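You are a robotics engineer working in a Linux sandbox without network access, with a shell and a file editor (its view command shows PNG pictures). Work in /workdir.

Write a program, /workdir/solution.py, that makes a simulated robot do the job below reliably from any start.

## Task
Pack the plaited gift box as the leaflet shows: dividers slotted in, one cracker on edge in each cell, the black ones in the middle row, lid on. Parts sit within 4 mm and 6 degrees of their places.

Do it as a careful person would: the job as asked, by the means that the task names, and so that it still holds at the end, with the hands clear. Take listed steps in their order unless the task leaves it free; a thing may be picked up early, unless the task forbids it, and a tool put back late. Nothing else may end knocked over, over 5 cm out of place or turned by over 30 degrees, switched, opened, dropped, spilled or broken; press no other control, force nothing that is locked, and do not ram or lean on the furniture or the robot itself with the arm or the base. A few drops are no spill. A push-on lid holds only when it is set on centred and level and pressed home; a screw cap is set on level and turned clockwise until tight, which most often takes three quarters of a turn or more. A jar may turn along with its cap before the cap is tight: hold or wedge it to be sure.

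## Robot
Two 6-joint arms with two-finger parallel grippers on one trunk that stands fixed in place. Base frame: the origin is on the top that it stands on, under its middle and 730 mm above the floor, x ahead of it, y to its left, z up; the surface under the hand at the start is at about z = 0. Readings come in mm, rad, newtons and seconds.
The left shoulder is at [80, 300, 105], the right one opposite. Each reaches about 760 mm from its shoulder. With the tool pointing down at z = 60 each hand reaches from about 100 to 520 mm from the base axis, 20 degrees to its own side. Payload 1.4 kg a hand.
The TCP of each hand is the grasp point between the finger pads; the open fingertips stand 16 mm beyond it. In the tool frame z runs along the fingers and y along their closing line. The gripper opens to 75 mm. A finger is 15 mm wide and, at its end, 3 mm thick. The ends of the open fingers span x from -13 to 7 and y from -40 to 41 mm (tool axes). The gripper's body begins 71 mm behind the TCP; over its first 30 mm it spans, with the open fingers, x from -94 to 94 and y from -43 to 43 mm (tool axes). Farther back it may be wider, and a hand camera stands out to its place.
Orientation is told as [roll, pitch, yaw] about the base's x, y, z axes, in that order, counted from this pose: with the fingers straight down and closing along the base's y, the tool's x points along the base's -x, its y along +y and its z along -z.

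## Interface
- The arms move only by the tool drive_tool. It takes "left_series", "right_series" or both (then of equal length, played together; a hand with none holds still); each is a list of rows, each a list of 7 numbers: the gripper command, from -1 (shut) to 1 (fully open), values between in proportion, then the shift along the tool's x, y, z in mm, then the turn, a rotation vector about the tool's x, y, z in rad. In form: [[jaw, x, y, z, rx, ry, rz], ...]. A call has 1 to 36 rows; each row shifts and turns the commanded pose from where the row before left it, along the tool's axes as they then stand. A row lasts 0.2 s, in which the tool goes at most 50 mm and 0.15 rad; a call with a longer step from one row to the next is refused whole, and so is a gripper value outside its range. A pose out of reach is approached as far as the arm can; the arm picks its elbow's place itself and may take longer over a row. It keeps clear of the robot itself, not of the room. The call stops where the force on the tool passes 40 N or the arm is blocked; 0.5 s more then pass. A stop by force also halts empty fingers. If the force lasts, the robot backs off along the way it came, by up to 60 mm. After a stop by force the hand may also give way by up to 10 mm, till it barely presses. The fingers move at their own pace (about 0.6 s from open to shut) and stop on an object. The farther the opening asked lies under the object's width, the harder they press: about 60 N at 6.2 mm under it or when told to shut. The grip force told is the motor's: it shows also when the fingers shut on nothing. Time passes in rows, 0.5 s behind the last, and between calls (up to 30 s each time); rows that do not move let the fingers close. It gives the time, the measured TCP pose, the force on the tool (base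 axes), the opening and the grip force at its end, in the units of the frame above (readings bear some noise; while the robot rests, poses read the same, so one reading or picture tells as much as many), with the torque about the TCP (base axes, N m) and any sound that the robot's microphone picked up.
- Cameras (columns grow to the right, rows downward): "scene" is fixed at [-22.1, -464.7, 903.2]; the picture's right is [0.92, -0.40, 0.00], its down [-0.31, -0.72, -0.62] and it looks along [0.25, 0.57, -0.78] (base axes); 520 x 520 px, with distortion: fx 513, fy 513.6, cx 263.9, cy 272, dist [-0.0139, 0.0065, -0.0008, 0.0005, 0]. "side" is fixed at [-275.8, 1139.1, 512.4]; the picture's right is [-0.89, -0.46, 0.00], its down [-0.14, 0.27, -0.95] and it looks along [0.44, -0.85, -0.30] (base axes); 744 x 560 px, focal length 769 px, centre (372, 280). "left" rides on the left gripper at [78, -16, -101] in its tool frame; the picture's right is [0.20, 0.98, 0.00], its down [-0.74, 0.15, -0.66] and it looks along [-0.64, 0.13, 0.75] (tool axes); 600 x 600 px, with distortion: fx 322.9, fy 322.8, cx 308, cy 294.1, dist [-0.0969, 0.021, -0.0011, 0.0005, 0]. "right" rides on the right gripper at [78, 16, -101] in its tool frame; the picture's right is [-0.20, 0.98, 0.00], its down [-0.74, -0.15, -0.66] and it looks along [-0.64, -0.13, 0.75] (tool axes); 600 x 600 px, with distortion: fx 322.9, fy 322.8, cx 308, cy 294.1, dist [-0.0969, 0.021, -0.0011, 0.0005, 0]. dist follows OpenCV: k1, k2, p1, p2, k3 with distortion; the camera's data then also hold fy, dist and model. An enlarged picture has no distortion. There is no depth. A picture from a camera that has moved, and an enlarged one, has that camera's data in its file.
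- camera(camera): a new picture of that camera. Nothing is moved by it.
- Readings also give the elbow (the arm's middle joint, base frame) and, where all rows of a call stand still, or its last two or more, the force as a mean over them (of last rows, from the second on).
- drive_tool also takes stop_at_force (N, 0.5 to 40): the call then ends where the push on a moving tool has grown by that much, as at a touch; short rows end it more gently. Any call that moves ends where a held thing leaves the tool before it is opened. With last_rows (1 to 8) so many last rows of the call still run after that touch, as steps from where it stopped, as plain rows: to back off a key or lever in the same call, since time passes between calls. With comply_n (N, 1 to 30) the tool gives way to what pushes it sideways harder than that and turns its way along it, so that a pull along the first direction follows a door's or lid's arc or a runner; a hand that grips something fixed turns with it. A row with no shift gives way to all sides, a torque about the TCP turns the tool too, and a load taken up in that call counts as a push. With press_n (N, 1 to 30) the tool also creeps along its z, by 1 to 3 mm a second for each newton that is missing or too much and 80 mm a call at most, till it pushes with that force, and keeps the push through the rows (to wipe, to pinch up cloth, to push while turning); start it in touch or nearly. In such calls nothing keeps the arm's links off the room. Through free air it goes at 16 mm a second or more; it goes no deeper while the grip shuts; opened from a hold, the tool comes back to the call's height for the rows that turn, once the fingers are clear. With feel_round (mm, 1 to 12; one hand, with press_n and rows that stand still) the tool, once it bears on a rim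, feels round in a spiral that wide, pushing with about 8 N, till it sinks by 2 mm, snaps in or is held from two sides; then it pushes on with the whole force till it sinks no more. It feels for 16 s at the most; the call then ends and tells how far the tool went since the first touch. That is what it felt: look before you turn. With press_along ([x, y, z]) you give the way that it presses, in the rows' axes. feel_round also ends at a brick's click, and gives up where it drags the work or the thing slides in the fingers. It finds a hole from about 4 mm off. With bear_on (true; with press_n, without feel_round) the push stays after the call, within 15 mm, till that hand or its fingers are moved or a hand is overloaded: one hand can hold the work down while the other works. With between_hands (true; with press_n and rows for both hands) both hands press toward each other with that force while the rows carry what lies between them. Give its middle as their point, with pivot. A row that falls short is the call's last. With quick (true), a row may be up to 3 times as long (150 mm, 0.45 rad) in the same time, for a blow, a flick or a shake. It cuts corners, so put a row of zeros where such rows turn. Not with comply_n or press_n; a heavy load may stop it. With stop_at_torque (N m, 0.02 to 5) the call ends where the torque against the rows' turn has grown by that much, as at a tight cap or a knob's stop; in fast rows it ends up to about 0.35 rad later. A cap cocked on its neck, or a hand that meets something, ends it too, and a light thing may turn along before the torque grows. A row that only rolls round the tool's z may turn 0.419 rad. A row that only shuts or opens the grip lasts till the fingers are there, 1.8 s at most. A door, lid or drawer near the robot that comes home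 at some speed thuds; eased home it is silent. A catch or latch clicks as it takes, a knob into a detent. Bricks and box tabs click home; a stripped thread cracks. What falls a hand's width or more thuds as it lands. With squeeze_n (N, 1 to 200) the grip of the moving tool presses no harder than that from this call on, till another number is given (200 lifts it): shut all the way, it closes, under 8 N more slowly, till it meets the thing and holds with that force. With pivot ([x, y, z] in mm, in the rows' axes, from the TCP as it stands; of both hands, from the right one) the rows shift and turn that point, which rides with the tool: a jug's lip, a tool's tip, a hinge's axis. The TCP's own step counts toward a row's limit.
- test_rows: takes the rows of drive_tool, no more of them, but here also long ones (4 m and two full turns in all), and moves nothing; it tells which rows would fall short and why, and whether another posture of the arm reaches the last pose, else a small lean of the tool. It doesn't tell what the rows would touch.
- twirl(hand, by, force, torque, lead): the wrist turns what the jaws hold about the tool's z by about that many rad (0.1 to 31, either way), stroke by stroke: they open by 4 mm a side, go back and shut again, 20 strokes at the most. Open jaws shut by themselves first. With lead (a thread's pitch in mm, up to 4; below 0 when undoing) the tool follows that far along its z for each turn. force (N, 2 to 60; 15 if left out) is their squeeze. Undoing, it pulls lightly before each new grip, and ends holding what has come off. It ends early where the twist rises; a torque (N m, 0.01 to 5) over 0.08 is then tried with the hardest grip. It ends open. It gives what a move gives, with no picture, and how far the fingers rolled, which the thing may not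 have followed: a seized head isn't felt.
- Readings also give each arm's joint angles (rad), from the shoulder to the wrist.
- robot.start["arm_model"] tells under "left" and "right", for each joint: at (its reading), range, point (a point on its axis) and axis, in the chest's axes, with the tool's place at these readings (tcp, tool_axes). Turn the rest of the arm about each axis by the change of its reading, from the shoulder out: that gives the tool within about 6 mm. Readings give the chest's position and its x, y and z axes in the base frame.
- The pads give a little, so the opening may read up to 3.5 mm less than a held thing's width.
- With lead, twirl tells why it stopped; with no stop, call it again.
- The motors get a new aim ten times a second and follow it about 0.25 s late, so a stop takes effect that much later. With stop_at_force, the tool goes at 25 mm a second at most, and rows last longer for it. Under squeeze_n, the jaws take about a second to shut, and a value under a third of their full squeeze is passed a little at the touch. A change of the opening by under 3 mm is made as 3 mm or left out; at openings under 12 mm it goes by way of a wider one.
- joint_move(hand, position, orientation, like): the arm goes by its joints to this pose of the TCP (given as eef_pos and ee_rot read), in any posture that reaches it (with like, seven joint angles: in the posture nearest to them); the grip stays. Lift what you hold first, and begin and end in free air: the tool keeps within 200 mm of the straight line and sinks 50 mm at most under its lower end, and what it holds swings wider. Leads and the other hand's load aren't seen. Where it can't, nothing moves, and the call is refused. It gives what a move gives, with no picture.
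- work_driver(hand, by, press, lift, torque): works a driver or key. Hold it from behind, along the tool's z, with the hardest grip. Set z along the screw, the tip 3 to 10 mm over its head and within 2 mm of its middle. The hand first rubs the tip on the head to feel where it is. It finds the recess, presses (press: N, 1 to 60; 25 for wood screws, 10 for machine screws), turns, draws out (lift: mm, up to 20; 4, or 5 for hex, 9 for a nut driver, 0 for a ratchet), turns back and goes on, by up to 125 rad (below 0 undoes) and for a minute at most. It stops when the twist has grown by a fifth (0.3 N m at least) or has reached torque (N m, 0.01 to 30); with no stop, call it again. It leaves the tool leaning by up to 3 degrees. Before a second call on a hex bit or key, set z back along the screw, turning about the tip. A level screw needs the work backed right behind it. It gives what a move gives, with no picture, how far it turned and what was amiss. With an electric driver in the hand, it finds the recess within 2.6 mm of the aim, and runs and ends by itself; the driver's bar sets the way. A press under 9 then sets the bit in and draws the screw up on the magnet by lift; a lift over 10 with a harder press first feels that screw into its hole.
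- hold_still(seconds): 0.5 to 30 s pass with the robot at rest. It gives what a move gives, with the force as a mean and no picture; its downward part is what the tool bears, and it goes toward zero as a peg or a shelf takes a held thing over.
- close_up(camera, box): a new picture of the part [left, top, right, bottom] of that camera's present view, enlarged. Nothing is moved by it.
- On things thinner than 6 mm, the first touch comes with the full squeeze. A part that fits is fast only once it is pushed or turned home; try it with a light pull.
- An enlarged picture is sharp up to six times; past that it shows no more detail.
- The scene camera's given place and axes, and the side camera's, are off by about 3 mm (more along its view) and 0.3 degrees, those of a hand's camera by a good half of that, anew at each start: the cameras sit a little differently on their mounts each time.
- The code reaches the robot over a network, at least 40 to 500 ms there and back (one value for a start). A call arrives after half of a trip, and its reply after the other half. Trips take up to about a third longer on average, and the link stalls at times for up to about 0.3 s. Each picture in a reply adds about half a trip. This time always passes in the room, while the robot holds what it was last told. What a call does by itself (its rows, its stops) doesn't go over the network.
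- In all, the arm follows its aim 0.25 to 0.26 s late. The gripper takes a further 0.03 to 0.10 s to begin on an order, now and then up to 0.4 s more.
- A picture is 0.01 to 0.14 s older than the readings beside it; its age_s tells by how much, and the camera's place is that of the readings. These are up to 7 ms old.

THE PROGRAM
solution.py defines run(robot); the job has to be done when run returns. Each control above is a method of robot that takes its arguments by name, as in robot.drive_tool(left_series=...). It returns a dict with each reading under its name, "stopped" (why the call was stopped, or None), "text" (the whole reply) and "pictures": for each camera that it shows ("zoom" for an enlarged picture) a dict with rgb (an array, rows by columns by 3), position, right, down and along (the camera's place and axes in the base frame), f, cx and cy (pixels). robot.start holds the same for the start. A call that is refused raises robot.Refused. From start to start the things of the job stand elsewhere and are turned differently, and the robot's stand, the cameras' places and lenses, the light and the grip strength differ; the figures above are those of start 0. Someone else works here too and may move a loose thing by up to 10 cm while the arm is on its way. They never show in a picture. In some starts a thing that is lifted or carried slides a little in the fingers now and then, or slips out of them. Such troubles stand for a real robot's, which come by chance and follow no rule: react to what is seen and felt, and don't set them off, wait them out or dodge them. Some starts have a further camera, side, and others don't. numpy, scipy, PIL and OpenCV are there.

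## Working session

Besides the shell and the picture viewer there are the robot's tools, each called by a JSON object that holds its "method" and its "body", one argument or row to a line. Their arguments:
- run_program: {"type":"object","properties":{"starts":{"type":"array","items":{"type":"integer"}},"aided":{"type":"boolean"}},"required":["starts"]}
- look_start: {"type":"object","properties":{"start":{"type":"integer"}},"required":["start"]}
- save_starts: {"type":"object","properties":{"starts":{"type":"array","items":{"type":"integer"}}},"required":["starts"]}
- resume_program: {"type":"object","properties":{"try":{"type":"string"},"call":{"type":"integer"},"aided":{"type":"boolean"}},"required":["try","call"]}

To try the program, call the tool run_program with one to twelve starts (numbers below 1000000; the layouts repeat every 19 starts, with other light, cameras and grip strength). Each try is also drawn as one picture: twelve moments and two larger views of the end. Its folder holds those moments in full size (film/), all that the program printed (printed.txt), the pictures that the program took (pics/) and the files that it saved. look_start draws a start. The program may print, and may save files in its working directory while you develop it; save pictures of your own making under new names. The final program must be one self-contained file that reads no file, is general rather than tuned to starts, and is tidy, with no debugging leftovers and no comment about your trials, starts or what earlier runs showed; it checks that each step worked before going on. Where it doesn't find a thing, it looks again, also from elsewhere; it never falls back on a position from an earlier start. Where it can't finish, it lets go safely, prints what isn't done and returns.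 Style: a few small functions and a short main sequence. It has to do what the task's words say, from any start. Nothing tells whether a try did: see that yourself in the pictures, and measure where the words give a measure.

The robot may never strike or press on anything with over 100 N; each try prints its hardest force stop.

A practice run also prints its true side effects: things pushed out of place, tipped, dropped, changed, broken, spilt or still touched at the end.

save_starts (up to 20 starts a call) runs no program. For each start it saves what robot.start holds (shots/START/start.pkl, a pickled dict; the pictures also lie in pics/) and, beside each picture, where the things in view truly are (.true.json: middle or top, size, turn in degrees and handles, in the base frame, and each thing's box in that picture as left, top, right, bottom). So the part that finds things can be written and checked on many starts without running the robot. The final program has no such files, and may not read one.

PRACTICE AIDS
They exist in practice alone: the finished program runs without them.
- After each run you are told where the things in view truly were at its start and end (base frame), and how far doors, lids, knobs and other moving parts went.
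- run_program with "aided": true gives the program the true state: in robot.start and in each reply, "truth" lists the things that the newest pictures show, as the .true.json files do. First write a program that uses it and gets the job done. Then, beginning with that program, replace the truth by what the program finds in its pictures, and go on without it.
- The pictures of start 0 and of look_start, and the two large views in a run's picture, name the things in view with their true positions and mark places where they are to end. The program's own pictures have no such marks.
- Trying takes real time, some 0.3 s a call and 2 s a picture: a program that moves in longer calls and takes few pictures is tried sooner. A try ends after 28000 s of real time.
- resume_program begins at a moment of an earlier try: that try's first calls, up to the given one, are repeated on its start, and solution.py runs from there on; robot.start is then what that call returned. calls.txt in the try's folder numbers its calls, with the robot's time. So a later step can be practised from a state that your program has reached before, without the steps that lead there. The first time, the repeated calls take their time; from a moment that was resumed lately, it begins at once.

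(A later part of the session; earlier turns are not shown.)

{"method": "run_program", "body": {
  "starts": [0,1,2,3,4,5,6,7,8,9],
  "aided": true
}}

```text
start 0: the program ran to its end; ended at 370 s after 302 calls; force stops 0; side effects: none; picture: runs/026_start0/film.png
truly, at the start (base frame, mm): plaited lid middle [433.0, -148.0, 36.0], turned -78.0 degrees; long cream divider middle [449.0, 294.0, 27.0], turned -95.0 degrees; long cream divider middle [487.0, 290.0, 27.0], turned -95.0 degrees; short brown divider middle [411.0, 297.0, 27.0], turned -95.0 degrees; black fried cracker middle [149.0, 237.0, 38.0], turned -73.0 degrees; yellow fried cracker middle [202.0, 254.0, 38.0], turned -73.0 degrees; pink fried cracker middle [255.0, 271.0, 38.0], turned -73.0 degrees; pink fried cracker middle [134.0, -159.0, 38.0], turned -60.0 degrees; black fried cracker middle [183.0, -131.0, 38.0], turned -60.0 degrees; yellow fried cracker middle [231.0, -102.0, 38.0], turned -60.0 degrees; slotted block middle [449.0, 294.0, 9.0], turned -95.0 degrees; orange crank wheel middle [308.0, 445.0, 23.0], turned -90.0 degrees; cooling stand middle [202.0, 254.0, 17.0], turned -73.0 degrees; clear lid middle [445.0, 490.0, 13.0], turned -90.0 degrees; brass bush middle [235.0, 470.0, 5.0], turned -90.0 degrees; plaited gift box middle [290.0, 70.0, 32.0], turned -90.0 degrees
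truly, at the end (base frame, mm): plaited lid middle [433.0, -148.0, 36.0], turned -78.0 degrees; long cream divider middle [308.0, 69.0, 32.0], turned 90.0 degrees; long cream divider middle [273.0, 69.0, 32.0], turned 89.0 degrees; short brown divider middle [290.0, 70.0, 32.0], turned 179.0 degrees; black fried cracker middle [294.0, 110.0, 43.0], turned -90.0 degrees; yellow fried cracker middle [330.0, 108.0, 44.0], turned -90.0 degrees; pink fried cracker middle [255.0, 271.0, 38.0], turned -73.0 degrees; pink fried cracker middle [134.0, -159.0, 38.0], turned -60.0 degrees; black fried cracker middle [290.0, 32.0, 43.0], turned -91.0 degrees; yellow fried cracker middle [231.0, -102.0, 38.0], turned -60.0 degrees
yellow Slipped() [326. 118. 160.];

start 1: the program ran to its end; ended at 681 s after 560 calls; force stops 0; side effects: none; picture: runs/026_start1/film.png
truly, at the start (base frame, mm): plaited lid middle [448.0, -90.0, 36.0], turned -80.0 degrees; long cream divider middle [439.0, 143.0, 27.0], turned -94.0 degrees; long cream divider middle [477.0, 141.0, 27.0], turned -94.0 degrees; short brown divider middle [401.0, 145.0, 27.0], turned -94.0 degrees; black fried cracker middle [176.0, 124.0, 38.0], turned -53.0 degrees; yellow fried cracker middle [221.0, 158.0, 38.0], turned -53.0 degrees; pink fried cracker middle [266.0, 191.0, 38.0], turned -53.0 degrees; pink fried cracker middle [190.0, -185.0, 38.0], turned -116.0 degrees; black fried cracker middle [240.0, -210.0, 38.0], turned -116.0 degrees; yellow fried cracker middle [290.0, -235.0, 38.0], turned -116.0 degrees; orange crank wheel middle [308.0, 345.0, 23.0], turned -90.0 degrees; clear lid middle [445.0, 390.0, 13.0], turned -90.0 degrees; slotted block middle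 [439.0, 143.0, 9.0], turned -94.0 degrees; white gear middle [320.0, 440.0, 6.0], turned -90.0 degrees; cooling stand middle [240.0, -210.0, 17.0], turned -116.0 degrees; brass bush middle [235.0, 370.0, 5.0], turned -90.0 degrees
truly, at the end (base frame, mm): plaited lid middle [290.0, -32.0, 78.0], turned -90.0 degrees; long cream divider middle [308.0, -31.0, 32.0], turned -90.0 degrees; long cream divider middle [272.0, -31.0, 32.0], turned -90.0 degrees; short brown divider middle [290.0, -31.0, 32.0], turned 0.0 degrees; black fried cracker middle [292.0, 10.0, 44.0], turned -90.0 degrees; yellow fried cracker middle [326.0, 11.0, 44.0], turned -90.0 degrees; pink fried cracker middle [254.0, 10.0, 44.0], turned -90.0 degrees; pink fried cracker middle [255.0, -69.0, 44.0], turned -90.0 degrees; black fried cracker middle [290.0, -71.0, 44.0], turned -90.0 degrees; yellow fried cracker middle [325.0, -71.0, 44.0], turned -90.0 degrees

start 2: the program ran to its end; ended at 680 s after 636 calls; force stops 0; side effects: none; picture: runs/026_start2/film.png
truly, at the start (base frame, mm): plaited lid middle [457.0, -212.0, 36.0], turned -92.0 degrees; long cream divider middle [461.0, 15.0, 27.0], turned -84.0 degrees; long cream divider middle [499.0, 19.0, 27.0], turned -84.0 degrees; short brown divider middle [423.0, 11.0, 27.0], turned -84.0 degrees; black fried cracker middle [239.0, 162.0, 38.0], turned -104.0 degrees; yellow fried cracker middle [293.0, 148.0, 38.0], turned -104.0 degrees; pink fried cracker middle [348.0, 135.0, 38.0], turned -104.0 degrees; pink fried cracker middle [225.0, -293.0, 38.0], turned -71.0 degrees; black fried cracker middle [278.0, -276.0, 38.0], turned -71.0 degrees; yellow fried cracker middle [332.0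, -258.0, 38.0], turned -71.0 degrees; clear lid middle [445.0, 340.0, 13.0], turned -90.0 degrees; orange crank wheel middle [308.0, 295.0, 23.0], turned -90.0 degrees; white gear middle [320.0, 390.0, 6.0], turned -90.0 degrees; cooling stand middle [278.0, -276.0, 17.0], turned -71.0 degrees; brass bush middle [235.0, 320.0, 5.0], turned -90.0 degrees; cooling stand middle [293.0, 148.0, 17.0], turned -104.0 degrees
truly, at the end (base frame, mm): plaited lid middle [292.0, -80.0, 78.0], turned -90.0 degrees; long cream divider middle [309.0, -80.0, 32.0], turned -90.0 degrees; long cream divider middle [274.0, -80.0, 32.0], turned -90.0 degrees; short brown divider middle [291.0, -79.0, 32.0], turned 0.0 degrees; black fried cracker middle [292.0, -41.0, 44.0], turned -90.0 degrees; yellow fried cracker middle [324.0, -40.0, 43.0], turned -90.0 degrees; pink fried cracker middle [256.0, -41.0, 44.0], turned -90.0 degrees; pink fried cracker middle [256.0, -122.0, 44.0], turned 90.0 degrees; black fried cracker middle [290.0, -121.0, 44.0], turned 91.0 degrees; yellow fried cracker middle [326.0, -121.0, 43.0], turned 90.0 degrees

start 3: the program ran to its end; ended at 101 s after 30 calls; force stops 0; side effects: gf long0 is still touched; picture: runs/026_start3/film.png
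truly, at the start (base frame, mm): plaited lid middle [450.0, -299.0, 36.0], turned 100.0 degrees; long cream divider middle [464.0, 75.0, 27.0], turned -98.0 degrees; long cream divider middle [501.0, 70.0, 27.0], turned -98.0 degrees; short brown divider middle [426.0, 80.0, 27.0], turned -98.0 degrees; black fried cracker middle [134.0, 79.0, 38.0], turned -60.0 degrees; yellow fried cracker middle [183.0, 106.0, 38.0], turned -60.0 degrees; pink fried cracker middle [231.0, 134.0, 38.0], turned -60.0 degrees; pink fried cracker middle [198.0, -308.0, 38.0], turned -110.0 degrees; black fried cracker middle [251.0, -327.0, 38.0], turned -110.0 degrees; yellow fried cracker middle [304.0, -346.0, 38.0], turned -110.0 degrees; clear lid middle [445.0, 340.0, 13.0], turned -90.0 degrees; orange crank wheel middle [308.0, 295.0, 23.0], turned -90.0 degrees; white gear middle [320.0, 390.0, 6.0], turned -90.0 degrees; cooling stand middle [251.0, -327.0, 17.0], turned -110.0 degrees; brass bush middle [235.0, 320.0, 5.0], turned -90.0 degrees; red rubber pad middle [245.0, 395.0, 5.0], turned -90.0 degrees
truly, at the end (base frame, mm): plaited lid middle [450.0, -299.0, 36.0], turned 100.0 degrees; long cream divider middle [-408.0, 741.0, 153.0], turned 138.0 degrees; long cream divider middle [501.0, 70.0, 27.0], turned -98.0 degrees; short brown divider middle [426.0, 80.0, 27.0], turned -98.0 degrees; black fried cracker middle [134.0, 79.0, 38.0], turned -60.0 degrees; yellow fried cracker middle [183.0, 106.0, 38.0], turned -60.0 degrees; pink fried cracker middle [231.0, 134.0, 38.0], turned -60.0 degrees; pink fried cracker middle [198.0, -308.0, 38.0], turned -110.0 degrees; black fried cracker middle [251.0, -327.0, 38.0], turned -110.0 degrees; yellow fried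 cracker middle [304.0, -346.0, 38.0], turned -110.0 degrees
long Slipped() [456.  96.  86.];

start 4: the program ran to its end; ended at 722 s after 588 calls; force stops 0; side effects: none; picture: runs/026_start4/film.png
truly, at the start (base frame, mm): plaited lid middle [468.0, -190.0, 36.0], turned -91.0 degrees; long cream divider middle [449.0, 171.0, 27.0], turned -76.0 degrees; long cream divider middle [486.0, 180.0, 27.0], turned -76.0 degrees; short brown divider middle [412.0, 162.0, 27.0], turned -76.0 degrees; black fried cracker middle [146.0, 217.0, 38.0], turned -103.0 degrees; yellow fried cracker middle [201.0, 205.0, 38.0], turned -103.0 degrees; pink fried cracker middle [256.0, 192.0, 38.0], turned -103.0 degrees; pink fried cracker middle [249.0, -229.0, 38.0], turned -71.0 degrees; black fried cracker middle [302.0, -211.0, 38.0], turned -71.0 degrees; yellow fried cracker middle [355.0, -193.0, 38.0], turned -71.0 degrees; cooling stand middle [302.0, -211.0, 17.0], turned -71.0 degrees; orange crank wheel middle [308.0, 395.0, 23.0], turned -90.0 degrees; slotted block middle [449.0, 171.0, 9.0], turned -76.0 degrees; clear lid middle [445.0, 440.0, 13.0], turned -90.0 degrees; brass bush middle [235.0, 420.0, 5.0], turned -90.0 degrees; white gear middle [320.0, 490.0, 6.0], turned -90.0 degrees
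truly, at the end (base frame, mm): plaited lid middle [291.0, 19.0, 78.0], turned -90.0 degrees; long cream divider middle [308.0, 18.0, 32.0], turned -90.0 degrees; long cream divider middle [273.0, 18.0, 32.0], turned -90.0 degrees; short brown divider middle [290.0, 19.0, 32.0], turned 0.0 degrees; black fried cracker middle [289.0, 60.0, 44.0], turned -90.0 degrees; yellow fried cracker middle [325.0, 60.0, 44.0], turned -90.0 degrees; pink fried cracker middle [254.0, 61.0, 44.0], turned -91.0 degrees; pink fried cracker middle [256.0, -17.0, 44.0], turned -90.0 degrees; black fried cracker middle [290.0, -21.0, 44.0], turned 90.0 degrees; yellow fried cracker middle [325.0, -21.0, 44.0], turned 90.0 degrees; leaflet middle [646.0, 3.0, 133.0], turned -89.0 degrees; plaited gift box middle [290.0, 19.0, 32.0], turned -90.0 degrees; slotted block middle [449.0, 171.0, 9.0], turned -76.0 degrees; cooling stand middle [201.0, 205.0, 17.0], turned -103.0 degrees; cooling stand middle [302.0, -210.0, 17.0], turned -71.0 degrees; orange crank wheel middle [308.0, 395.0, 23.0], turned -90.0 degrees

start 5: the program ran to its end; ended at 101 s after 32 calls; force stops 0; side effects: gf long0 is still touched; picture: runs/026_start5/film.png
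truly, at the start (base frame, mm): plaited lid middle [436.0, -359.0, 36.0], turned -91.0 degrees; long cream divider middle [463.0, 155.0, 27.0], turned -96.0 degrees; long cream divider middle [501.0, 151.0, 27.0], turned -96.0 degrees; short brown divider middle [425.0, 159.0, 27.0], turned -96.0 degrees; black fried cracker middle [162.0, 143.0, 38.0], turned -115.0 degrees; yellow fried cracker middle [212.0, 119.0, 38.0], turned -115.0 degrees; pink fried cracker middle [263.0, 95.0, 38.0], turned -115.0 degrees; pink fried cracker middle [199.0, -292.0, 38.0], turned -95.0 degrees; black fried cracker middle [255.0, -297.0, 38.0], turned -95.0 degrees; yellow fried cracker middle [311.0, -302.0, 38.0], turned -95.0 degrees; clear lid middle [445.0, 340.0, 13.0], turned -90.0 degrees; orange crank wheel middle [308.0, 295.0, 23.0], turned -90.0 degrees; white gear middle [320.0, 390.0, 6.0], turned -90.0 degrees; cooling stand middle [255.0, -297.0, 17.0], turned -95.0 degrees; slotted block middle [463.0, 155.0, 9.0], turned -96.0 degrees; brass bush middle [235.0, 320.0, 5.0], turned -90.0 degrees
truly, at the end (base frame, mm): plaited lid middle [436.0, -359.0, 36.0], turned -91.0 degrees; long cream divider middle [-450.0, 749.0, 174.0], turned 140.0 degrees; long cream divider middle [499.0, 151.0, 27.0], turned -96.0 degrees; short brown divider middle [423.0, 159.0, 27.0], turned -96.0 degrees; black fried cracker middle [162.0, 143.0, 38.0], turned -115.0 degrees; yellow fried cracker middle [212.0, 119.0, 38.0], turned -115.0 degrees; pink fried cracker middle [263.0, 95.0, 38.0], turned -115.0 degrees; pink fried cracker middle [199.0, -292.0, 38.0], turned -95.0 degrees; black fried cracker middle [255.0, -297.0, 38.0], turned -95.0 degrees; yellow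 fried cracker middle [311.0, -302.0, 38.0], turned -95.0 degrees
long Slipped() [466. 161.  74.];

start 6: the program ran to its end; ended at 597 s after 555 calls; force stops 0; side effects: none; picture: runs/026_start6/film.png
truly, at the start (base frame, mm): plaited lid middle [431.0, -603.0, 36.0], turned -64.0 degrees; long cream divider middle [453.0, -160.0, 27.0], turned -121.0 degrees; long cream divider middle [486.0, -179.0, 27.0], turned -121.0 degrees; short brown divider middle [421.0, -140.0, 27.0], turned -121.0 degrees; black fried cracker middle [166.0, -141.0, 38.0], turned -97.0 degrees; yellow fried cracker middle [222.0, -148.0, 38.0], turned -97.0 degrees; pink fried cracker middle [277.0, -155.0, 38.0], turned -97.0 degrees; pink fried cracker middle [165.0, -576.0, 38.0], turned -121.0 degrees; black fried cracker middle [213.0, -605.0, 38.0], turned -121.0 degrees; yellow fried cracker middle [261.0, -633.0, 38.0], turned -121.0 degrees; blue gear bridge middle [405.0, 311.0, 19.0], turned -90.0 degrees; spinner base middle [295.0, 311.0, 77.0], turned -90.0 degrees; green axle cap middle [480.0, 240.0, 9.0], turned -90.0 degrees; plaited gift box middle [290.0, -380.0, 32.0], turned -90.0 degrees; small yellow gear middle [485.0, 170.0, 12.0], turned -90.0 degrees; slotted block middle [453.0, -160.0, 9.0], turned -121.0 degrees
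truly, at the end (base frame, mm): plaited lid middle [292.0, -382.0, 78.0], turned -90.0 degrees; long cream divider middle [308.0, -380.0, 32.0], turned 90.0 degrees; long cream divider middle [273.0, -380.0, 32.0], turned 90.0 degrees; short brown divider middle [290.0, -380.0, 32.0], turned -180.0 degrees; black fried cracker middle [291.0, -339.0, 44.0], turned 91.0 degrees; yellow fried cracker middle [326.0, -340.0, 44.0], turned 90.0 degrees; pink fried cracker middle [257.0, -342.0, 44.0], turned 91.0 degrees; pink fried cracker middle [257.0, -421.0, 44.0], turned -89.0 degrees; black fried cracker middle [292.0, -419.0, 44.0], turned -89.0 degrees; yellow fried cracker middle [326.0, -420.0, 44.0], turned -89.0 degrees

start 7: the program ran to its end; ended at 702 s after 583 calls; force stops 0; side effects: none; picture: runs/026_start7/film.png
truly, at the start (base frame, mm): plaited lid middle [461.0, -299.0, 36.0], turned -87.0 degrees; long cream divider middle [441.0, 134.0, 27.0], turned -79.0 degrees; long cream divider middle [478.0, 141.0, 27.0], turned -79.0 degrees; short brown divider middle [404.0, 127.0, 27.0], turned -79.0 degrees; black fried cracker middle [182.0, 162.0, 38.0], turned -96.0 degrees; yellow fried cracker middle [237.0, 156.0, 38.0], turned -96.0 degrees; pink fried cracker middle [293.0, 150.0, 38.0], turned -96.0 degrees; pink fried cracker middle [233.0, -325.0, 38.0], turned -57.0 degrees; black fried cracker middle [280.0, -294.0, 38.0], turned -57.0 degrees; yellow fried cracker middle [327.0, -263.0, 38.0], turned -57.0 degrees; clear lid middle [445.0, 340.0, 13.0], turned -90.0 degrees; orange crank wheel middle [308.0, 295.0, 23.0], turned -90.0 degrees; cooling stand middle [280.0, -294.0, 17.0], turned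 -57.0 degrees; white gear middle [320.0, 390.0, 6.0], turned -90.0 degrees; brass bush middle [235.0, 320.0, 5.0], turned -90.0 degrees; slotted block middle [441.0, 134.0, 9.0], turned -79.0 degrees
truly, at the end (base frame, mm): plaited lid middle [291.0, -81.0, 78.0], turned 90.0 degrees; long cream divider middle [308.0, -81.0, 32.0], turned -90.0 degrees; long cream divider middle [273.0, -81.0, 32.0], turned -90.0 degrees; short brown divider middle [291.0, -82.0, 32.0], turned 0.0 degrees; black fried cracker middle [293.0, -40.0, 44.0], turned -90.0 degrees; yellow fried cracker middle [326.0, -42.0, 44.0], turned -90.0 degrees; pink fried cracker middle [254.0, -41.0, 44.0], turned -90.0 degrees; pink fried cracker middle [255.0, -121.0, 44.0], turned 91.0 degrees; black fried cracker middle [290.0, -119.0, 44.0], turned 90.0 degrees; yellow fried cracker middle [326.0, -118.0, 44.0], turned 90.0 degrees

start 8: the program ran to its end; ended at 683 s after 560 calls; force stops 0; side effects: gf pink1 broken; picture: runs/026_start8/film.png
truly, at the start (base frame, mm): plaited lid middle [446.0, -130.0, 36.0], turned -93.0 degrees; long cream divider middle [449.0, 124.0, 27.0], turned -101.0 degrees; long cream divider middle [486.0, 116.0, 27.0], turned -101.0 degrees; short brown divider middle [411.0, 131.0, 27.0], turned -101.0 degrees; black fried cracker middle [232.0, 200.0, 38.0], turned -122.0 degrees; yellow fried cracker middle [280.0, 170.0, 38.0], turned -122.0 degrees; pink fried cracker middle [327.0, 140.0, 38.0], turned -122.0 degrees; pink fried cracker middle [204.0, -206.0, 38.0], turned -106.0 degrees; black fried cracker middle [258.0, -221.0, 38.0], turned -106.0 degrees; yellow fried cracker middle [312.0, -237.0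, 38.0], turned -106.0 degrees; orange crank wheel middle [308.0, 345.0, 23.0], turned -90.0 degrees; clear lid middle [445.0, 390.0, 13.0], turned -90.0 degrees; cooling stand middle [258.0, -221.0, 17.0], turned -106.0 degrees; white gear middle [320.0, 440.0, 6.0], turned -90.0 degrees; cooling stand middle [280.0, 170.0, 17.0], turned -122.0 degrees; slotted block middle [449.0, 124.0, 9.0], turned -101.0 degrees
truly, at the end (base frame, mm): plaited lid middle [446.0, -130.0, 36.0], turned -93.0 degrees; long cream divider middle [309.0, -30.0, 32.0], turned -90.0 degrees; long cream divider middle [274.0, -30.0, 32.0], turned -90.0 degrees; short brown divider middle [291.0, -31.0, 32.0], turned 0.0 degrees; black fried cracker middle [292.0, 11.0, 44.0], turned 90.0 degrees; yellow fried cracker middle [326.0, 9.0, 43.0], turned -90.0 degrees; pink fried cracker middle [255.0, 11.0, 43.0], turned 90.0 degrees; pink fried cracker middle [-8000.0, 2050.0, -60730.0], turned -106.0 degrees; black fried cracker middle [291.0, -72.0, 44.0], turned -90.0 degrees; yellow fried cracker middle [327.0, -71.0, 43.0], turned -90.0 degrees
pink Trouble('it could not be taken') [ 201. -202.   70.];

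start 9: the program ran to its end; ended at 823 s after 571 calls; force stops 0; side effects: none; picture: runs/026_start9/film.png
truly, at the start (base frame, mm): plaited lid middle [442.0, -306.0, 36.0], turned -97.0 degrees; long cream divider middle [453.0, 121.0, 27.0], turned -88.0 degrees; long cream divider middle [491.0, 122.0, 27.0], turned -88.0 degrees; short brown divider middle [415.0, 119.0, 27.0], turned -88.0 degrees; black fried cracker middle [134.0, 72.0, 38.0], turned -81.0 degrees; yellow fried cracker middle [190.0, 80.0, 38.0], turned -81.0 degrees; pink fried cracker middle [245.0, 89.0, 38.0], turned -81.0 degrees; pink fried cracker middle [220.0, -317.0, 38.0], turned -66.0 degrees; black fried cracker middle [271.0, -294.0, 38.0], turned -66.0 degrees; yellow fried cracker middle [322.0, -271.0, 38.0], turned -66.0 degrees; clear lid middle [445.0, 340.0, 13.0], turned -90.0 degrees; orange crank wheel middle [308.0, 295.0, 23.0], turned -90.0 degrees; white gear middle [320.0, 390.0, 6.0], turned -90.0 degrees; cooling stand middle [271.0, -294.0, 17.0], turned -66.0 degrees; brass bush middle [235.0, 320.0, 5.0], turned -90.0 degrees; slotted block middle [453.0, 121.0, 9.0], turned -88.0 degrees
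truly, at the end (base frame, mm): plaited lid middle [292.0, -82.0, 78.0], turned -90.0 degrees; long cream divider middle [309.0, -81.0, 32.0], turned -90.0 degrees; long cream divider middle [274.0, -81.0, 32.0], turned -90.0 degrees; short brown divider middle [292.0, -81.0, 32.0], turned 0.0 degrees; black fried cracker middle [291.0, -41.0, 44.0], turned -90.0 degrees; yellow fried cracker middle [326.0, -41.0, 44.0], turned -90.0 degrees; pink fried cracker middle [255.0, -122.0, 44.0], turned 90.0 degrees; black fried cracker middle [289.0, -123.0, 44.0], turned 90.0 degrees; yellow fried cracker middle [326.0, -121.0, 44.0], turned 90.0 degrees
```

```bash
cd /workdir/runs; for s in 3 5; do echo == $s; grep -v 'fing\|scan' 026_start$s/log.txt | tail -14 | cut -c1-220; done; echo; grep -n 'op [0-9]\.[0-9] ' 026_start1/log.txt | head -5 | cut -c1-200; for s in 0 1 2 4 6 7 8 9; do grep -o 'op [0-2]\.[0-9]* [0-9.]*' 026_start$s/log.txt | sort | uniq -c | sort -rn | head -3 | tr '\n' ';'; echo; done
```

```text
== 3
   fit 005 block          sc 0.33 n 608 d [-0.2 -1.8  0.5] [-0.2  0.  -0.1]
   fit 005 long           sc 0.43 n 178 d [-0.6  0.1 -0. ] [0.2 0.  0. ]
  l t75 n1 sum [ 0.6 -1.4 10. ] at [454.7  95.9  60.5] F [1.5, -1.3, 0.8] op 23.2 0.0  
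   fit 006 block          sc 0.33 n 586 d [-0.6 -1.1 -0.1] [ 0. -0. -0.]
  l t77 n1 sum [ 1.2 -0.1  7.5] at [455.5  97.2  52.8] F [0.8, -0.5, 0.9] op 23.2 0.1  
   fit 007 block          sc 0.33 n 567 d [-0.3 -0.6 -0.2] [ 0.  -0.   0.1]
  l t78 n1 sum [ 0.4 -0.5  6.3] at [455.3  96.8  49.7] F [1.8, 0.0, 0.1] op 23.2 0.1  
   fit 008 block          sc 0.33 n 555 d [-0.3 -1.3 -0.3] [ 0.1  0.  -0. ]
GRIP [ 1.3 -0.2 -3.  -0.2 -0.3  0.2] mount [ 0.1 -0.1  1.8] 7
  l t80 n1 sum [0. 0. 0.] at [456.   98.1  50.3] F [0.2, 0.1, 0.3] op 2.0 59.1  
  l t81 n5 sum [ -8.5   2.8 -33.8] at [456.1  96.4  86.3] F [1.2, -0.6, -0.5] op 2.8 0.0  
TROUBLE long Slipped()
  l t95 n61 sum [ -61.2 1031.5   40.3] at [-423.4  730.5  189.7] F [4.0, -3.3, -1.9] op 2.0 58.9  
  r t101 n28 sum [1.3 0.6 0.6] at [-412.5 -733.5  198.4] F [3.1, 3.3, -1.1] op 75.0 0.0  
== 5
   fit 006 block          sc 0.57 n 593 d [-0.4 -1.9 -0.3] [ 0.1 -0.  -0.2]
  l t76 n1 sum [1.2 0.6 8.3] at [467.6 163.1  57.5] F [-0.5, 0.1, 0.0] op 22.9 0.0  
   fit 007 block          sc 0.56 n 586 d [0.5 1.4 0.1] [ 0.  -0.1  0.2]
  l t77 n1 sum [ 2.   0.5 10.8] at [467.6 159.2  47.4] F [0.3, 0.5, -0.4] op 22.9 0.0  
   fit 008 block          sc 0.56 n 548 d [-0.8 -1.5  0.1] [ 0.2  0.1 -0.2]
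  l t78 n1 sum [ 0.  -1.9  0.1] at [466.6 160.6  45. ] F [1.4, 0.1, 0.8] op 22.9 0.1  
   fit 009 block          sc 0.56 n 550 d [0.  0.1 0.2] [-0.1 -0.   0. ]
GRIP [ 0.6 -0.1  2.2  0.1 -0.2 -0.1] mount [0.8 2.3 1.6] 8
  l t80 n1 sum [0. 0. 0.] at [466.2 160.1  43. ] F [0.0, 0.3, 0.1] op 2.1 52.0  
  l t81 n5 sum [ -9.6  -2.4 -33.6] at [465.7 160.9  73.5] F [-0.1, -0.4, -0.6] op 2.7 0.1  
TROUBLE long Slipped()
  l t94 n60 sum [-84.7 972.2  49.5] at [-408.5  716.2  184.3] F [2.8, -2.5, -1.7] op 2.1 51.7  
  r t101 n28 sum [ 1.2 -0.5  3.4] at [-414.1 -732.5  194.6] F [3.0, 3.6, -1.6] op 75.0 0.2  
      T long(499,151,27)y-96 t0 short(423,159,27)y-96 t0

38:  l t81 n1 sum [0. 0. 0.] at [440.9 162.1  45.4] F [0.1, 0.6, 0.5] op 2.2 53.7  
39:  l t83 n5 sum [ -8.    0.6 -34.1] at [441.6 163.1  75.9] F [0.0, 0.9, -0.9] op 2.2 54.1  
40:  l t85 n9 sum [-187.3 -132.   -20.1] at [306.1 -13.6 136.7] F [-0.7, 1.3, -1.1] op 2.2 54.1  
45:  l t88 n2 sum [ 2.4 -0.2  7.6] at [307.1 -14.1 126.5] F [1.7, -2.0, 0.9] op 2.2 53.4  
50:  l t89 n2 sum [1.3 0.  6.4] at [306.5 -15.2 121. ] F [-2.4, 2.2, -1.4] op 2.2 54.4  
      6 op 2.2 60.0;      6 op 2.2 59.8;      4 op 2.2 60.2;
      9 op 1.9 53.7;      7 op 1.9 54.1;      7 op 1.9 54.0;
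     14 op 1.9 53.2;     12 op 1.9 53.3;     10 op 1.9 53.1;
      8 op 2.0 52.2;      8 op 2.0 52.1;      7 op 2.0 51.9;
     12 op 2.0 56.0;     10 op 2.0 56.2;      8 op 2.0 56.1;
     12 op 2.1 53.9;     10 op 2.1 54.0;      8 op 2.1 54.1;
      8 op 2.1 57.3;      7 op 2.1 56.9;      6 op 2.1 57.4;
     11 op 1.9 54.8;     10 op 1.9 55.0;      9 op 1.9 55.1;
```

```bash
cd /workdir/runs; grep -n '== pink' 026_start8/log.txt; awk '/== pink/{c++} c>=2' 026_start8/log.txt | grep -v 'fing\|scan' | head -60 | cut -c1-200; echo; for s in 0 1 2 4 6 7 8 9; do grep -o 'op 2[0-4]\.[0-9]* [1-9][0-9.]*' 026_start$s/log.txt | uniq | awk '{printf "%s/%s ",$2,$3}' | cut -c1-300; echo; done
```

```text
867:== pink left [-0.2  0.  -1. ] [324.3 144.8  38.5]
966:== pink right [-0.2  0.  -1. ] [ 201.3 -196.5   38.5]
998:== pink right [-0.2  0.  -1. ] [ 201.3 -196.5   38.5]
1030:== pink right [-0.2  0.  -1. ] [ 201.3 -196.5   38.5]
== pink right [-0.2  0.  -1. ] [ 201.3 -196.5   38.5]
  l t602 n38 sum [ -82.2  888.1 -155.8] at [119.  672.3 254.1] F [0.3, -0.3, -0.6] op 26.9 0.1  
  r t603 n1 sum [0. 0. 0.] at [ 113.1 -646.9  261.1] F [0.7, -0.3, -0.3] op 42.8 0.0  
  r t611 n36 sum [246.3 796.4 -34.2] at [ 201.1 -204.6  111.8] F [0.5, 0.1, 1.2] op 42.8 0.0  
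   fit 219 stand          sc 0.47 n 633 d [-1.4 -3.9 -0.4] [-0.3  0.   0.2]
  r t613 n1 sum [2.9 1.7 8.8] at [ 199.6 -202.7  103.3] F [0.7, 0.4, 1.2] op 42.8 0.1  
   fit 220 stand          sc 0.45 n 623 d [-0.2  1.4 -0.9] [ 0.  -0.2  0. ]
  r t614 n1 sum [-0.8 -0.7  7.9] at [ 201.  -202.    96.5] F [-0.3, 0.3, 0.3] op 42.8 0.1  
   fit 221 stand          sc 0.47 n 616 d [-0.1  0.3  0. ] [-0.1  0.1  0.1]
  r t616 n1 sum [ 1.  -0.1  6. ] at [ 200.7 -201.9   90.9] F [0.6, 0.2, 0.8] op 42.8 0.0  
   fit 222 stand          sc 0.47 n 630 d [-0.  0.  0.] [-0.1 -0.  -0. ]
  r t617 n1 sum [ 1.8 -0.2  8.5] at [ 200.4 -202.2   81.9] F [0.1, -0.6, 0.7] op 42.8 0.0  
   fit 223 stand          sc 0.44 n 637 d [-0.1 -0.  -0.5] [ 0.1 -0.2 -0. ]
  r t619 n1 sum [ 1.1 -0.5  6.5] at [ 200.7 -201.6   75.7] F [1.1, 1.0, 1.4] op 42.8 0.0  
   fit 224 stand          sc 0.41 n 621 d [ 0.5 -0.4  0.4] [-0.1  0.1 -0. ]
  r t620 n1 sum [ 1.6 -1.5  5.2] at [ 200.6 -201.7   71.7] F [-0.7, 0.6, -0.2] op 42.8 0.0  
   fit 225 stand          sc 0.43 n 618 d [-0.9  0.2 -0.4] [-0.1 -0.2 -0.3]
GRIP [-1.   0.1 -2.4 -0.   0.1 -0.1] mount [-0.4 -0.7  0.7] 23
  r t622 n1 sum [0. 0. 0.] at [ 201.  -202.1   71.3] F [-0.2, 0.7, 0.0] op 26.9 0.1  
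  r t623 n1 sum [0. 0. 0.] at [ 200.9 -201.6   71.2] F [1.3, -0.5, 0.6] op 22.8 0.0 stopped in row 1 (right hand): the held thing left the tool; the commanded pose is now the measured one ['crash']
  r t624 n1 sum [0. 0. 0.] at [ 201.  -201.8   71.2] F [-0.2, -0.9, 0.2] op 26.7 0.1  
  r t625 n1 sum [0. 0. 0.] at [ 201.  -201.8   71.2] F [0.8, -0.2, 0.1] op 21.6 0.0  
  r t626 n1 sum [0. 0. 0.] at [ 201.  -201.8   71.2] F [0.7, -0.8, 0.2] op 26.7 0.0  
  r t627 n1 sum [0. 0. 0.] at [ 201.  -201.8   71.2] F [-0.4, -0.3, -0.6] op 20.7 0.2  
== pink right [-0.2  0.  -1. ] [ 201.3 -196.5   38.5]
  r t628 n1 sum [0. 0. 0.] at [ 201.  -201.8   71.2] F [-0.8, 0.5, -0.1] op 42.8 0.0  
  r t630 n3 sum [ -7.3   2.2 -39.8] at [ 201.3 -201.8  110.1] F [0.5, -0.6, -0.7] op 42.8 0.0  
      T pink(-8290,2080,-60730)y-106 t91 cooling(-34,-192,17)y-105 t0
   fit 226 stand          sc 0.48 n 636 d [ 0.  -2.3  0.9] [0.2 0.3 0.7]
  r t631 n1 sum [3.4 1.5 5.1] at [ 200.3 -201.9  104.5] F [0.0, 0.0, 1.1] op 42.8 0.0  
   fit 227 stand          sc 0.44 n 614 d [ 0.7 -0.1 -0.3] [ 0.1  0.1 -0. ]
  r t633 n1 sum [ 1.4 -1.4  8.1] at [ 200.6 -202.7   97.7] F [0.3, 0.9, 0.9] op 42.8 0.1  
   fit 228 stand          sc 0.45 n 619 d [-0.6  1.  -0.3] [-0.2 -0.2 -0.1]
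  r t634 n1 sum [ 0.4 -0.3  7.9] at [ 201.2 -202.1   90.2] F [-0.3, 0.2, 0.0] op 42.8 0.0  
   fit 229 stand          sc 0.46 n 632 d [ 0.2 -0.1 -0.2] [0.1 0.  0.1]
  r t636 n1 sum [1.4 0.4 7.6] at [ 201.2 -202.    83.7] F [0.8, 0.2, 0.4] op 42.8 0.1  
   fit 230 stand          sc 0.45 n 635 d [-0.1  0.3  0.1] [ 0.  0. -0.]
  r t637 n1 sum [1.3 0.2 7.9] at [ 201.2 -201.9   74.5] F [0.5, -0.2, 1.7] op 42.8 0.0  
   fit 231 stand          sc 0.43 n 634 d [ 0.1 -0.1 -0.2] [-0.1 -0.1 -0.1]
  r t638 n1 sum [1.4 0.  4.8] at [ 199.7 -202.2   69.1] F [0.4, 0.6, 0.6] op 42.8 0.0  
   fit 232 stand          sc 0.44 n 632 d [-0.4  0.9 -0. ] [-0.1 -0.1  0. ]
GRIP [ 0.7  0.7  0.1 -0.4 -0.2  0. ] mount [-0.3 -0.6  0.6] 30
  r t640 n1 sum [0. 0. 0.] at [ 200.  -203.4   68.8] F [-0.6, -0.2, -1.0] op 26.7 0.1  
  r t641 n1 sum [0. 0. 0.] at [ 199.9 -203.3   68.6] F [-0.6, -0.6, 0.2] op 21.6 0.0  
  r t642 n1 sum [0. 0. 0.] at [ 200.4 -203.2   68.2] F [-0.5, 0.5, 0.0] op 26.7 0.2  
  r t643 n1 sum [0. 0. 0.] at [ 200.4 -203.2   68.1] F [-0.4, 0.3, 0.4] op 21.6 0.1  
  r t644 n1 sum [0. 0. 0.] at [ 200.2 -203.4   68.2] F [-0.2, 0.0, 0.6] op 26.7 0.1  
  r t646 n1 sum [0. 0. 0.] at [ 200.2 -203.1   68. ] F [-0.8, 0.1, 0.3] op 20.7 0.1  
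== pink right [-0.2  0.  -1. ] [ 201.3 -196.5   38.5]
  r t647 n1 sum [0. 0. 0.] at [ 200.3 -203.2   68.1] F [-0.6, 0.1, 0.5] op 42.8 0.1  
  r t648 n3 sum [ -9.2   2.1 -42.7] at [ 198.9 -201.4  111. ] F [-0.4, -0.5, -0.5] op 42.8 0.0  
   fit 233 stand          sc 0.47 n 632 d [-1.7 -0.8 -0.4] [-0.1 -0.5  0.1]
  r t650 n1 sum [ 2.6 -1.2  7.5] at [ 200.7 -200.8  104.5] F [0.2, -0.8, 0.1] op 42.8 0.0  
   fit 234 stand          sc 0.42 n 614 d [1.5 0.1 0.4] [ 0.   0.3 -0. ]
  r t651 n1 sum [ 2.5 -1.3  7.7] at [ 200.1 -202.5   97.3] F [0.2, 0.7, 0.4] op 42.8 0.0  
   fit 235 stand          sc 0.43 n 617 d [ 0.7 -0.1 -0.1] [ 0.   0.1 -0.2]
  r t653 n1 sum [ 0.9 -1.2  6.6] at [ 200.2 -203.4   90.2] F [-0.8, 0.6, -0.3] op 42.8 0.1  
   fit 236 stand          sc 0.43 n 624 d [-0.6  0.5  0.2] [-0.  -0.1 -0.1]
  r t654 n1 sum [-0.   0.3  8. ] at [ 201.6 -201.1   82.3] F [0.1, -1.1, 0.4] op 42.8 0.0  
   fit 237 stand          sc 0.43 n 635 d [ 0.1  0.1 -0.1] [0.1 0.  0.3]

22.8/4.8 22.8/5.1 22.8/4.8 22.8/4.9 22.8/5.2 22.8/4.9 22.8/4.8 22.8/4.5 22.8/4.6 22.8/4.8 22.6/4.1 22.6/3.7 22.6/4.4 22.6/3.9 22.6/4.6 22.6/3.9 22.6/4.2 22.6/4.4 22.8/6.2 22.8/6.0 22.8/6.3 22.8/6.2 22.8/7.2 22.8/6.3 22.8/7.2 22.8/7.0 22.8/5.9 22.8/6.6 22.8/6.8 22.8/6.6 22.8/6.7 22.8/6.9 22.8/7.0 22.

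22.9/4.7 22.9/4.2 22.9/4.4 22.9/4.8 22.9/4.5 22.9/4.4 22.9/4.1 22.9/4.0 22.9/4.3 22.9/4.9 22.9/4.2 22.9/4.1 22.9/5.1 22.9/4.7 22.9/4.4 22.9/4.9 22.9/4.5 22.9/4.6 22.9/4.9 22.9/4.4 22.9/4.8 22.9/5.2 22.9/5.3 22.9/4.6 22.9/4.3 22.9/4.4 22.9/4.9 22.9/4.4 22.9/4.8 22.9/5.1 22.9/4.2 22.9/4.5 22.9/4.8 22.

22.7/4.8 22.7/4.9 22.7/4.4 22.7/3.8 22.7/4.3 22.7/3.9 22.7/4.3 22.7/4.5 22.7/4.6 22.7/4.5 22.7/4.0 22.7/4.5 22.7/4.3 22.7/4.5 23.0/4.4 23.0/4.7 23.0/4.6 23.0/4.1 23.0/4.4 23.0/4.3 23.0/4.5 23.0/4.4 23.0/4.7 23.0/4.2 23.0/4.4 22.7/4.7 22.7/4.2 22.7/4.4 23.0/5.7 23.0/5.3 23.0/5.9 23.0/5.8 23.0/5.3 23.

23.0/4.9 23.0/4.7 23.0/4.5 23.0/4.3 23.0/4.4 23.0/3.8 23.0/4.2 23.0/4.4 22.6/4.3 22.6/4.4 22.6/3.6 22.6/4.2 22.6/4.1 22.6/3.9 22.6/4.1 23.0/5.5 23.0/5.4 23.0/5.0 23.0/5.7 23.0/5.5 23.0/5.6 23.0/5.8 23.0/5.4 23.0/6.3 23.0/5.7 23.0/5.3 23.0/5.2 23.0/5.8 23.0/4.1 23.0/4.9 23.0/4.7 23.0/5.4 23.0/5.0 23.

22.9/4.2 22.9/4.3 22.9/4.7 22.9/4.4 22.9/4.9 22.9/5.1 22.9/4.7 22.9/5.4 22.9/4.5 22.9/4.4 22.9/4.9 22.9/5.1 22.9/4.8 22.9/4.7 22.9/4.4 22.9/4.8 22.9/4.2 22.9/5.9 22.9/6.0 22.9/5.2 22.9/5.6 22.9/6.0 22.9/5.9 22.9/5.6 22.9/5.1 22.9/5.3 22.9/5.9 22.9/5.3 22.9/5.8 22.9/5.7 22.9/5.0 22.9/6.3 22.9/5.7 22.

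22.8/4.4 22.8/5.2 22.8/5.0 22.8/5.1 22.8/4.8 22.8/4.3 22.8/5.2 22.8/4.8 22.8/5.2 22.8/4.4 22.8/5.0 22.8/5.1 22.8/5.3 22.8/4.6 22.8/4.9 22.8/4.4 22.8/4.7 22.8/4.3 22.8/4.8 22.8/4.5 22.8/4.8 22.8/4.5 22.8/4.4 22.8/4.6 22.8/4.8 22.8/4.3 22.8/4.1 22.8/4.4 22.8/4.2 22.8/4.4 22.8/4.9 22.8/4.3 22.8/5.3 22.

23.0/4.8 23.0/5.0 23.0/4.9 23.0/5.1 23.0/5.3 23.0/4.9 23.0/5.2 23.0/5.4 23.0/5.1 23.0/5.2 23.0/5.0 23.0/5.9 23.0/5.5 23.0/4.9 22.8/5.1 22.8/4.5 22.8/4.9 22.8/4.4 22.8/4.2 22.8/4.7 22.8/4.4 22.8/4.7 22.8/4.5 22.8/5.1 22.8/4.7 22.8/4.6 22.8/4.0 22.8/4.9 22.8/4.7 22.8/5.2 22.8/4.9 22.8/5.1 22.8/4.7 22.

22.9/4.2 22.9/4.5 22.9/4.7 22.9/4.8 22.9/3.9 22.9/4.6 22.9/4.1 22.9/4.5 22.9/4.8 22.9/5.1 22.9/4.6 22.9/4.3 22.9/4.6 22.9/4.4 22.9/5.0 22.9/4.4 22.9/5.1 22.9/4.7 22.9/4.4 22.9/4.1 22.9/4.4 22.9/4.3 22.9/4.8 22.9/4.0 22.9/4.1 22.9/4.3 22.9/4.0 22.9/4.7 22.9/4.3 22.9/4.5 22.9/4.2 22.9/3.4 22.9/5.1 22.
```

```bash
cd /workdir; ls runs/026_start8 | grep -v '^v[0-9]' ; sed -n '/^ *5[0-9][0-9]/p' runs/026_start8/calls.txt | head -5 | cut -c1-200
```

```text
calls.txt
end.png
film
film.png
fits.pkl
log.txt
pics
printed.txt
solution.py
500 614.5 s close_up
501 615.7 s drive_tool
502 615.9 s close_up
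503 617.1 s drive_tool
504 617.2 s close_up
```

View /workdir/runs/026_start8/v225.jpg

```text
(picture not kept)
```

```bash
cd /workdir; sed -n '/^ *\(50[5-9]\|51[0-6]\) /p' runs/026_start8/calls.txt | cut -c1-200; cat dev/res.py
cat > solution.py <<'E'
import numpy as np
def run(robot):
    def jaw(w,n=1):
        r=robot.drive_tool(right_series=[[w/37.5-1,0,0,0,0,0,0]]*n)
        print(round(w,2),'->',r['right_opening'],r['right_grasp_force'],r['right_wrist_force'],r['stopped']); return r
    r=robot.start
    print(r.get('right_opening'))
    r=jaw(27); r=jaw(r['right_opening']-3.65); r=jaw(27); r=jaw(r['right_opening']-4.65)
    print(r['text'][-400:])
E
```

```text
505 618.6 s drive_tool
506 618.8 s close_up
507 620.1 s drive_tool
508 620.2 s close_up
509 621.8 s drive_tool
510 623.0 s drive_tool
511 623.9 s drive_tool
512 624.9 s drive_tool
513 626.0 s drive_tool
514 627.0 s drive_tool
515 628.3 s drive_tool
516 629.5 s drive_tool
"""result of tries from the truth in printed/summary files"""
import sys,glob,os
for d in sorted(glob.glob(f'/workdir/runs/{sys.argv[1]}_*')): print(os.listdir(d)[:0],[f for f in os.listdir(d) if not f.startswith('v')]); break
```

{"method": "resume_program", "body": {
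  "try": "026_start8",
  "call": 508
}}

```text
start 8: the program ran to its end; ended at 625 s after 4 calls; force stops 0; side effects: gf pink1 is still touched; picture: runs/027_start8/film.png
truly, at the start (base frame, mm): plaited lid middle [446.0, -130.0, 36.0], turned -93.0 degrees; long cream divider middle [449.0, 124.0, 27.0], turned -101.0 degrees; long cream divider middle [486.0, 116.0, 27.0], turned -101.0 degrees; short brown divider middle [411.0, 131.0, 27.0], turned -101.0 degrees; black fried cracker middle [232.0, 200.0, 38.0], turned -122.0 degrees; yellow fried cracker middle [280.0, 170.0, 38.0], turned -122.0 degrees; pink fried cracker middle [327.0, 140.0, 38.0], turned -122.0 degrees; pink fried cracker middle [204.0, -206.0, 38.0], turned -106.0 degrees; black fried cracker middle [258.0, -221.0, 38.0], turned -106.0 degrees; yellow fried cracker middle [312.0, -237.0, 38.0], turned -106.0 degrees; orange crank wheel middle [308.0, 345.0, 23.0], turned -90.0 degrees; clear lid middle [445.0, 390.0, 13.0], turned -90.0 degrees; cooling stand middle [258.0, -221.0, 17.0], turned -106.0 degrees; white gear middle [320.0, 440.0, 6.0], turned -90.0 degrees; cooling stand middle [280.0, 170.0, 17.0], turned -122.0 degrees; slotted block middle [449.0, 124.0, 9.0], turned -101.0 degrees
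truly, at the end (base frame, mm): plaited lid middle [446.0, -130.0, 36.0], turned -93.0 degrees; long cream divider middle [309.0, -30.0, 32.0], turned -90.0 degrees; long cream divider middle [274.0, -30.0, 32.0], turned -90.0 degrees; short brown divider middle [291.0, -31.0, 32.0], turned 0.0 degrees; black fried cracker middle [292.0, 11.0, 44.0], turned 90.0 degrees; yellow fried cracker middle [326.0, 9.0, 43.0], turned -90.0 degrees; pink fried cracker middle [255.0, 11.0, 43.0], turned 90.0 degrees; pink fried cracker middle [203.0, -206.0, 38.0], turned -106.0 degrees; black fried cracker middle [291.0, -72.0, 44.0], turned -90.0 degrees; yellow fried cracker middle [327.0, -71.0, 43.0], turned -90.0 degrees; cooling stand middle [257.0, -221.0, 17.0], turned -106.0 degrees; plaited gift box middle [291.0, -30.0, 32.0], turned -90.0 degrees; spinner base middle [295.0, 661.0, 77.0], turned -90.0 degrees; red rubber pad middle [245.0, 445.0, 5.0], turned -90.0 degrees; blue gear bridge middle [405.0, 661.0, 19.0], turned -90.0 degrees; white gear middle [320.0, 440.0, 6.0], turned -90.0 degrees
42.8
27 -> 26.9 0.2 [0.2, 0.2, 0.2] None
23.25 -> 23.0 1.8 [0.2, -0.4, 0.7] None
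27 -> 26.9 0.0 [0.7, 0.0, 0.4] None
22.25 -> 22.8 4.8 [0.2, -0.5, 1.2] None
2, -0.5, 1.2]
right_mean force: [-0.09, 0.24, 0.51]
right_wrist_torque: [0.01, 0.02, 0.02]
right_opening: 22.8
right_grasp_force: 4.8
right_joint angles: [0.578, -0.36, 0.0, 2.321, 1.08, 1.438, -0.782]
right_elbow: [-1.2, -340.0, 351.8]
right joints allow a turn about the tool's z of: [3.142, -1.222]
chest position: [0.0, -0.0, 105.0]
chest axes: [[1.0, 0.0, 0.0], [0.0, 1.0, 0.0], [0.0, 0.0, 1.0]]
```

```bash
cd /workdir; cat > solution.py <<'E'
import numpy as np
def run(robot):
    def jaw(w,n=1):
        r=robot.drive_tool(right_series=[[w/37.5-1,0,0,0,0,0,0]]*n)
        print(round(w,2),'->',r['right_opening'],r['right_grasp_force'],r['right_wrist_force'],r['stopped']); return r
    r=jaw(27); r=jaw(r['right_opening']-4.65)
    print([l for l in r['text'].split('\n') if not l.startswith(('left_','right_','chest','clock'))])
E
```

```text
(no output)
```

{"method": "resume_program", "body": {
  "try": "026_start8",
  "call": 508
}}

```text
start 8: the program ran to its end; ended at 623 s after 2 calls; force stops 0; side effects: gf pink1 broken; picture: runs/028_start8/film.png
truly, at the start (base frame, mm): plaited lid middle [446.0, -130.0, 36.0], turned -93.0 degrees; long cream divider middle [449.0, 124.0, 27.0], turned -101.0 degrees; long cream divider middle [486.0, 116.0, 27.0], turned -101.0 degrees; short brown divider middle [411.0, 131.0, 27.0], turned -101.0 degrees; black fried cracker middle [232.0, 200.0, 38.0], turned -122.0 degrees; yellow fried cracker middle [280.0, 170.0, 38.0], turned -122.0 degrees; pink fried cracker middle [327.0, 140.0, 38.0], turned -122.0 degrees; pink fried cracker middle [204.0, -206.0, 38.0], turned -106.0 degrees; black fried cracker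 middle [258.0, -221.0, 38.0], turned -106.0 degrees; yellow fried cracker middle [312.0, -237.0, 38.0], turned -106.0 degrees; orange crank wheel middle [308.0, 345.0, 23.0], turned -90.0 degrees; clear lid middle [445.0, 390.0, 13.0], turned -90.0 degrees; cooling stand middle [258.0, -221.0, 17.0], turned -106.0 degrees; white gear middle [320.0, 440.0, 6.0], turned -90.0 degrees; cooling stand middle [280.0, 170.0, 17.0], turned -122.0 degrees; slotted block middle [449.0, 124.0, 9.0], turned -101.0 degrees
truly, at the end (base frame, mm): plaited lid middle [446.0, -130.0, 36.0], turned -93.0 degrees; long cream divider middle [309.0, -30.0, 32.0], turned -90.0 degrees; long cream divider middle [274.0, -30.0, 32.0], turned -90.0 degrees; short brown divider middle [291.0, -31.0, 32.0], turned 0.0 degrees; black fried cracker middle [292.0, 11.0, 44.0], turned 90.0 degrees; yellow fried cracker middle [326.0, 9.0, 43.0], turned -90.0 degrees; pink fried cracker middle [255.0, 11.0, 43.0], turned 90.0 degrees; pink fried cracker middle [-8000.0, 2050.0, -60730.0], turned -106.0 degrees; black fried cracker middle [291.0, -72.0, 44.0], turned -90.0 degrees; yellow fried cracker middle [327.0, -71.0, 43.0], turned -90.0 degrees; cooling stand middle [257.0, -221.0, 17.0], turned -106.0 degrees; plaited gift box middle [291.0, -30.0, 32.0], turned -90.0 degrees; spinner base middle [295.0, 661.0, 77.0], turned -90.0 degrees; red rubber pad middle [245.0, 445.0, 5.0], turned -90.0 degrees; blue gear bridge middle [405.0, 661.0, 19.0], turned -90.0 degrees; white gear middle [320.0, 440.0, 6.0], turned -90.0 degrees
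27 -> 26.9 0.0 [-0.3, -0.6, 0.2] None
22.25 -> 22.8 0.0 [1.6, -0.2, 0.9] stopped in row 1 (right hand): the held thing left the tool; the commanded pose is now the measured one
["right joints allow a turn about the tool's z of: [3.142, -1.222]", 'heard: crash', 'stopped in row 1 (right hand): the held thing left the tool; the commanded pose is now the measured one']
```

```bash
cd /workdir; cat > solution.py <<'E'
import numpy as np
def run(robot):
    J=[43]
    def jaw(w,dy=0):
        J[0]=w
        return robot.drive_tool(right_series=[[w/37.5-1,0,dy,0,0,0,0]])
    def step(r,mm): return jaw(r['right_opening']+mm+0.3*np.sign(-mm))
    def styleB():
        r=jaw(25); a=r['right_opening']; r=step(r,-3); return r,a
    def styleA():
        r=jaw(27); a=r['right_opening']; r=step(r,-5); return r,a
    for name,st in (('B',styleB),('A',styleA)):
        out=[]
        for k,dy in enumerate([0,1.5,-1.5,-1.5,1.5,3,-3,-3,3,2,-2,-2,2,4,-4,-4,4]):
            if k or name=='A': jaw(43); jaw(43,dy)
            r,a=st(); out.append('%.1f>%.1f/%.1f'%(a,r['right_opening'],r['right_grasp_force']))
            if 'crash' in r['text']: print(name,k,'BROKE',*out); return
        print(name,*out)
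E
```

```text
(no output)
```

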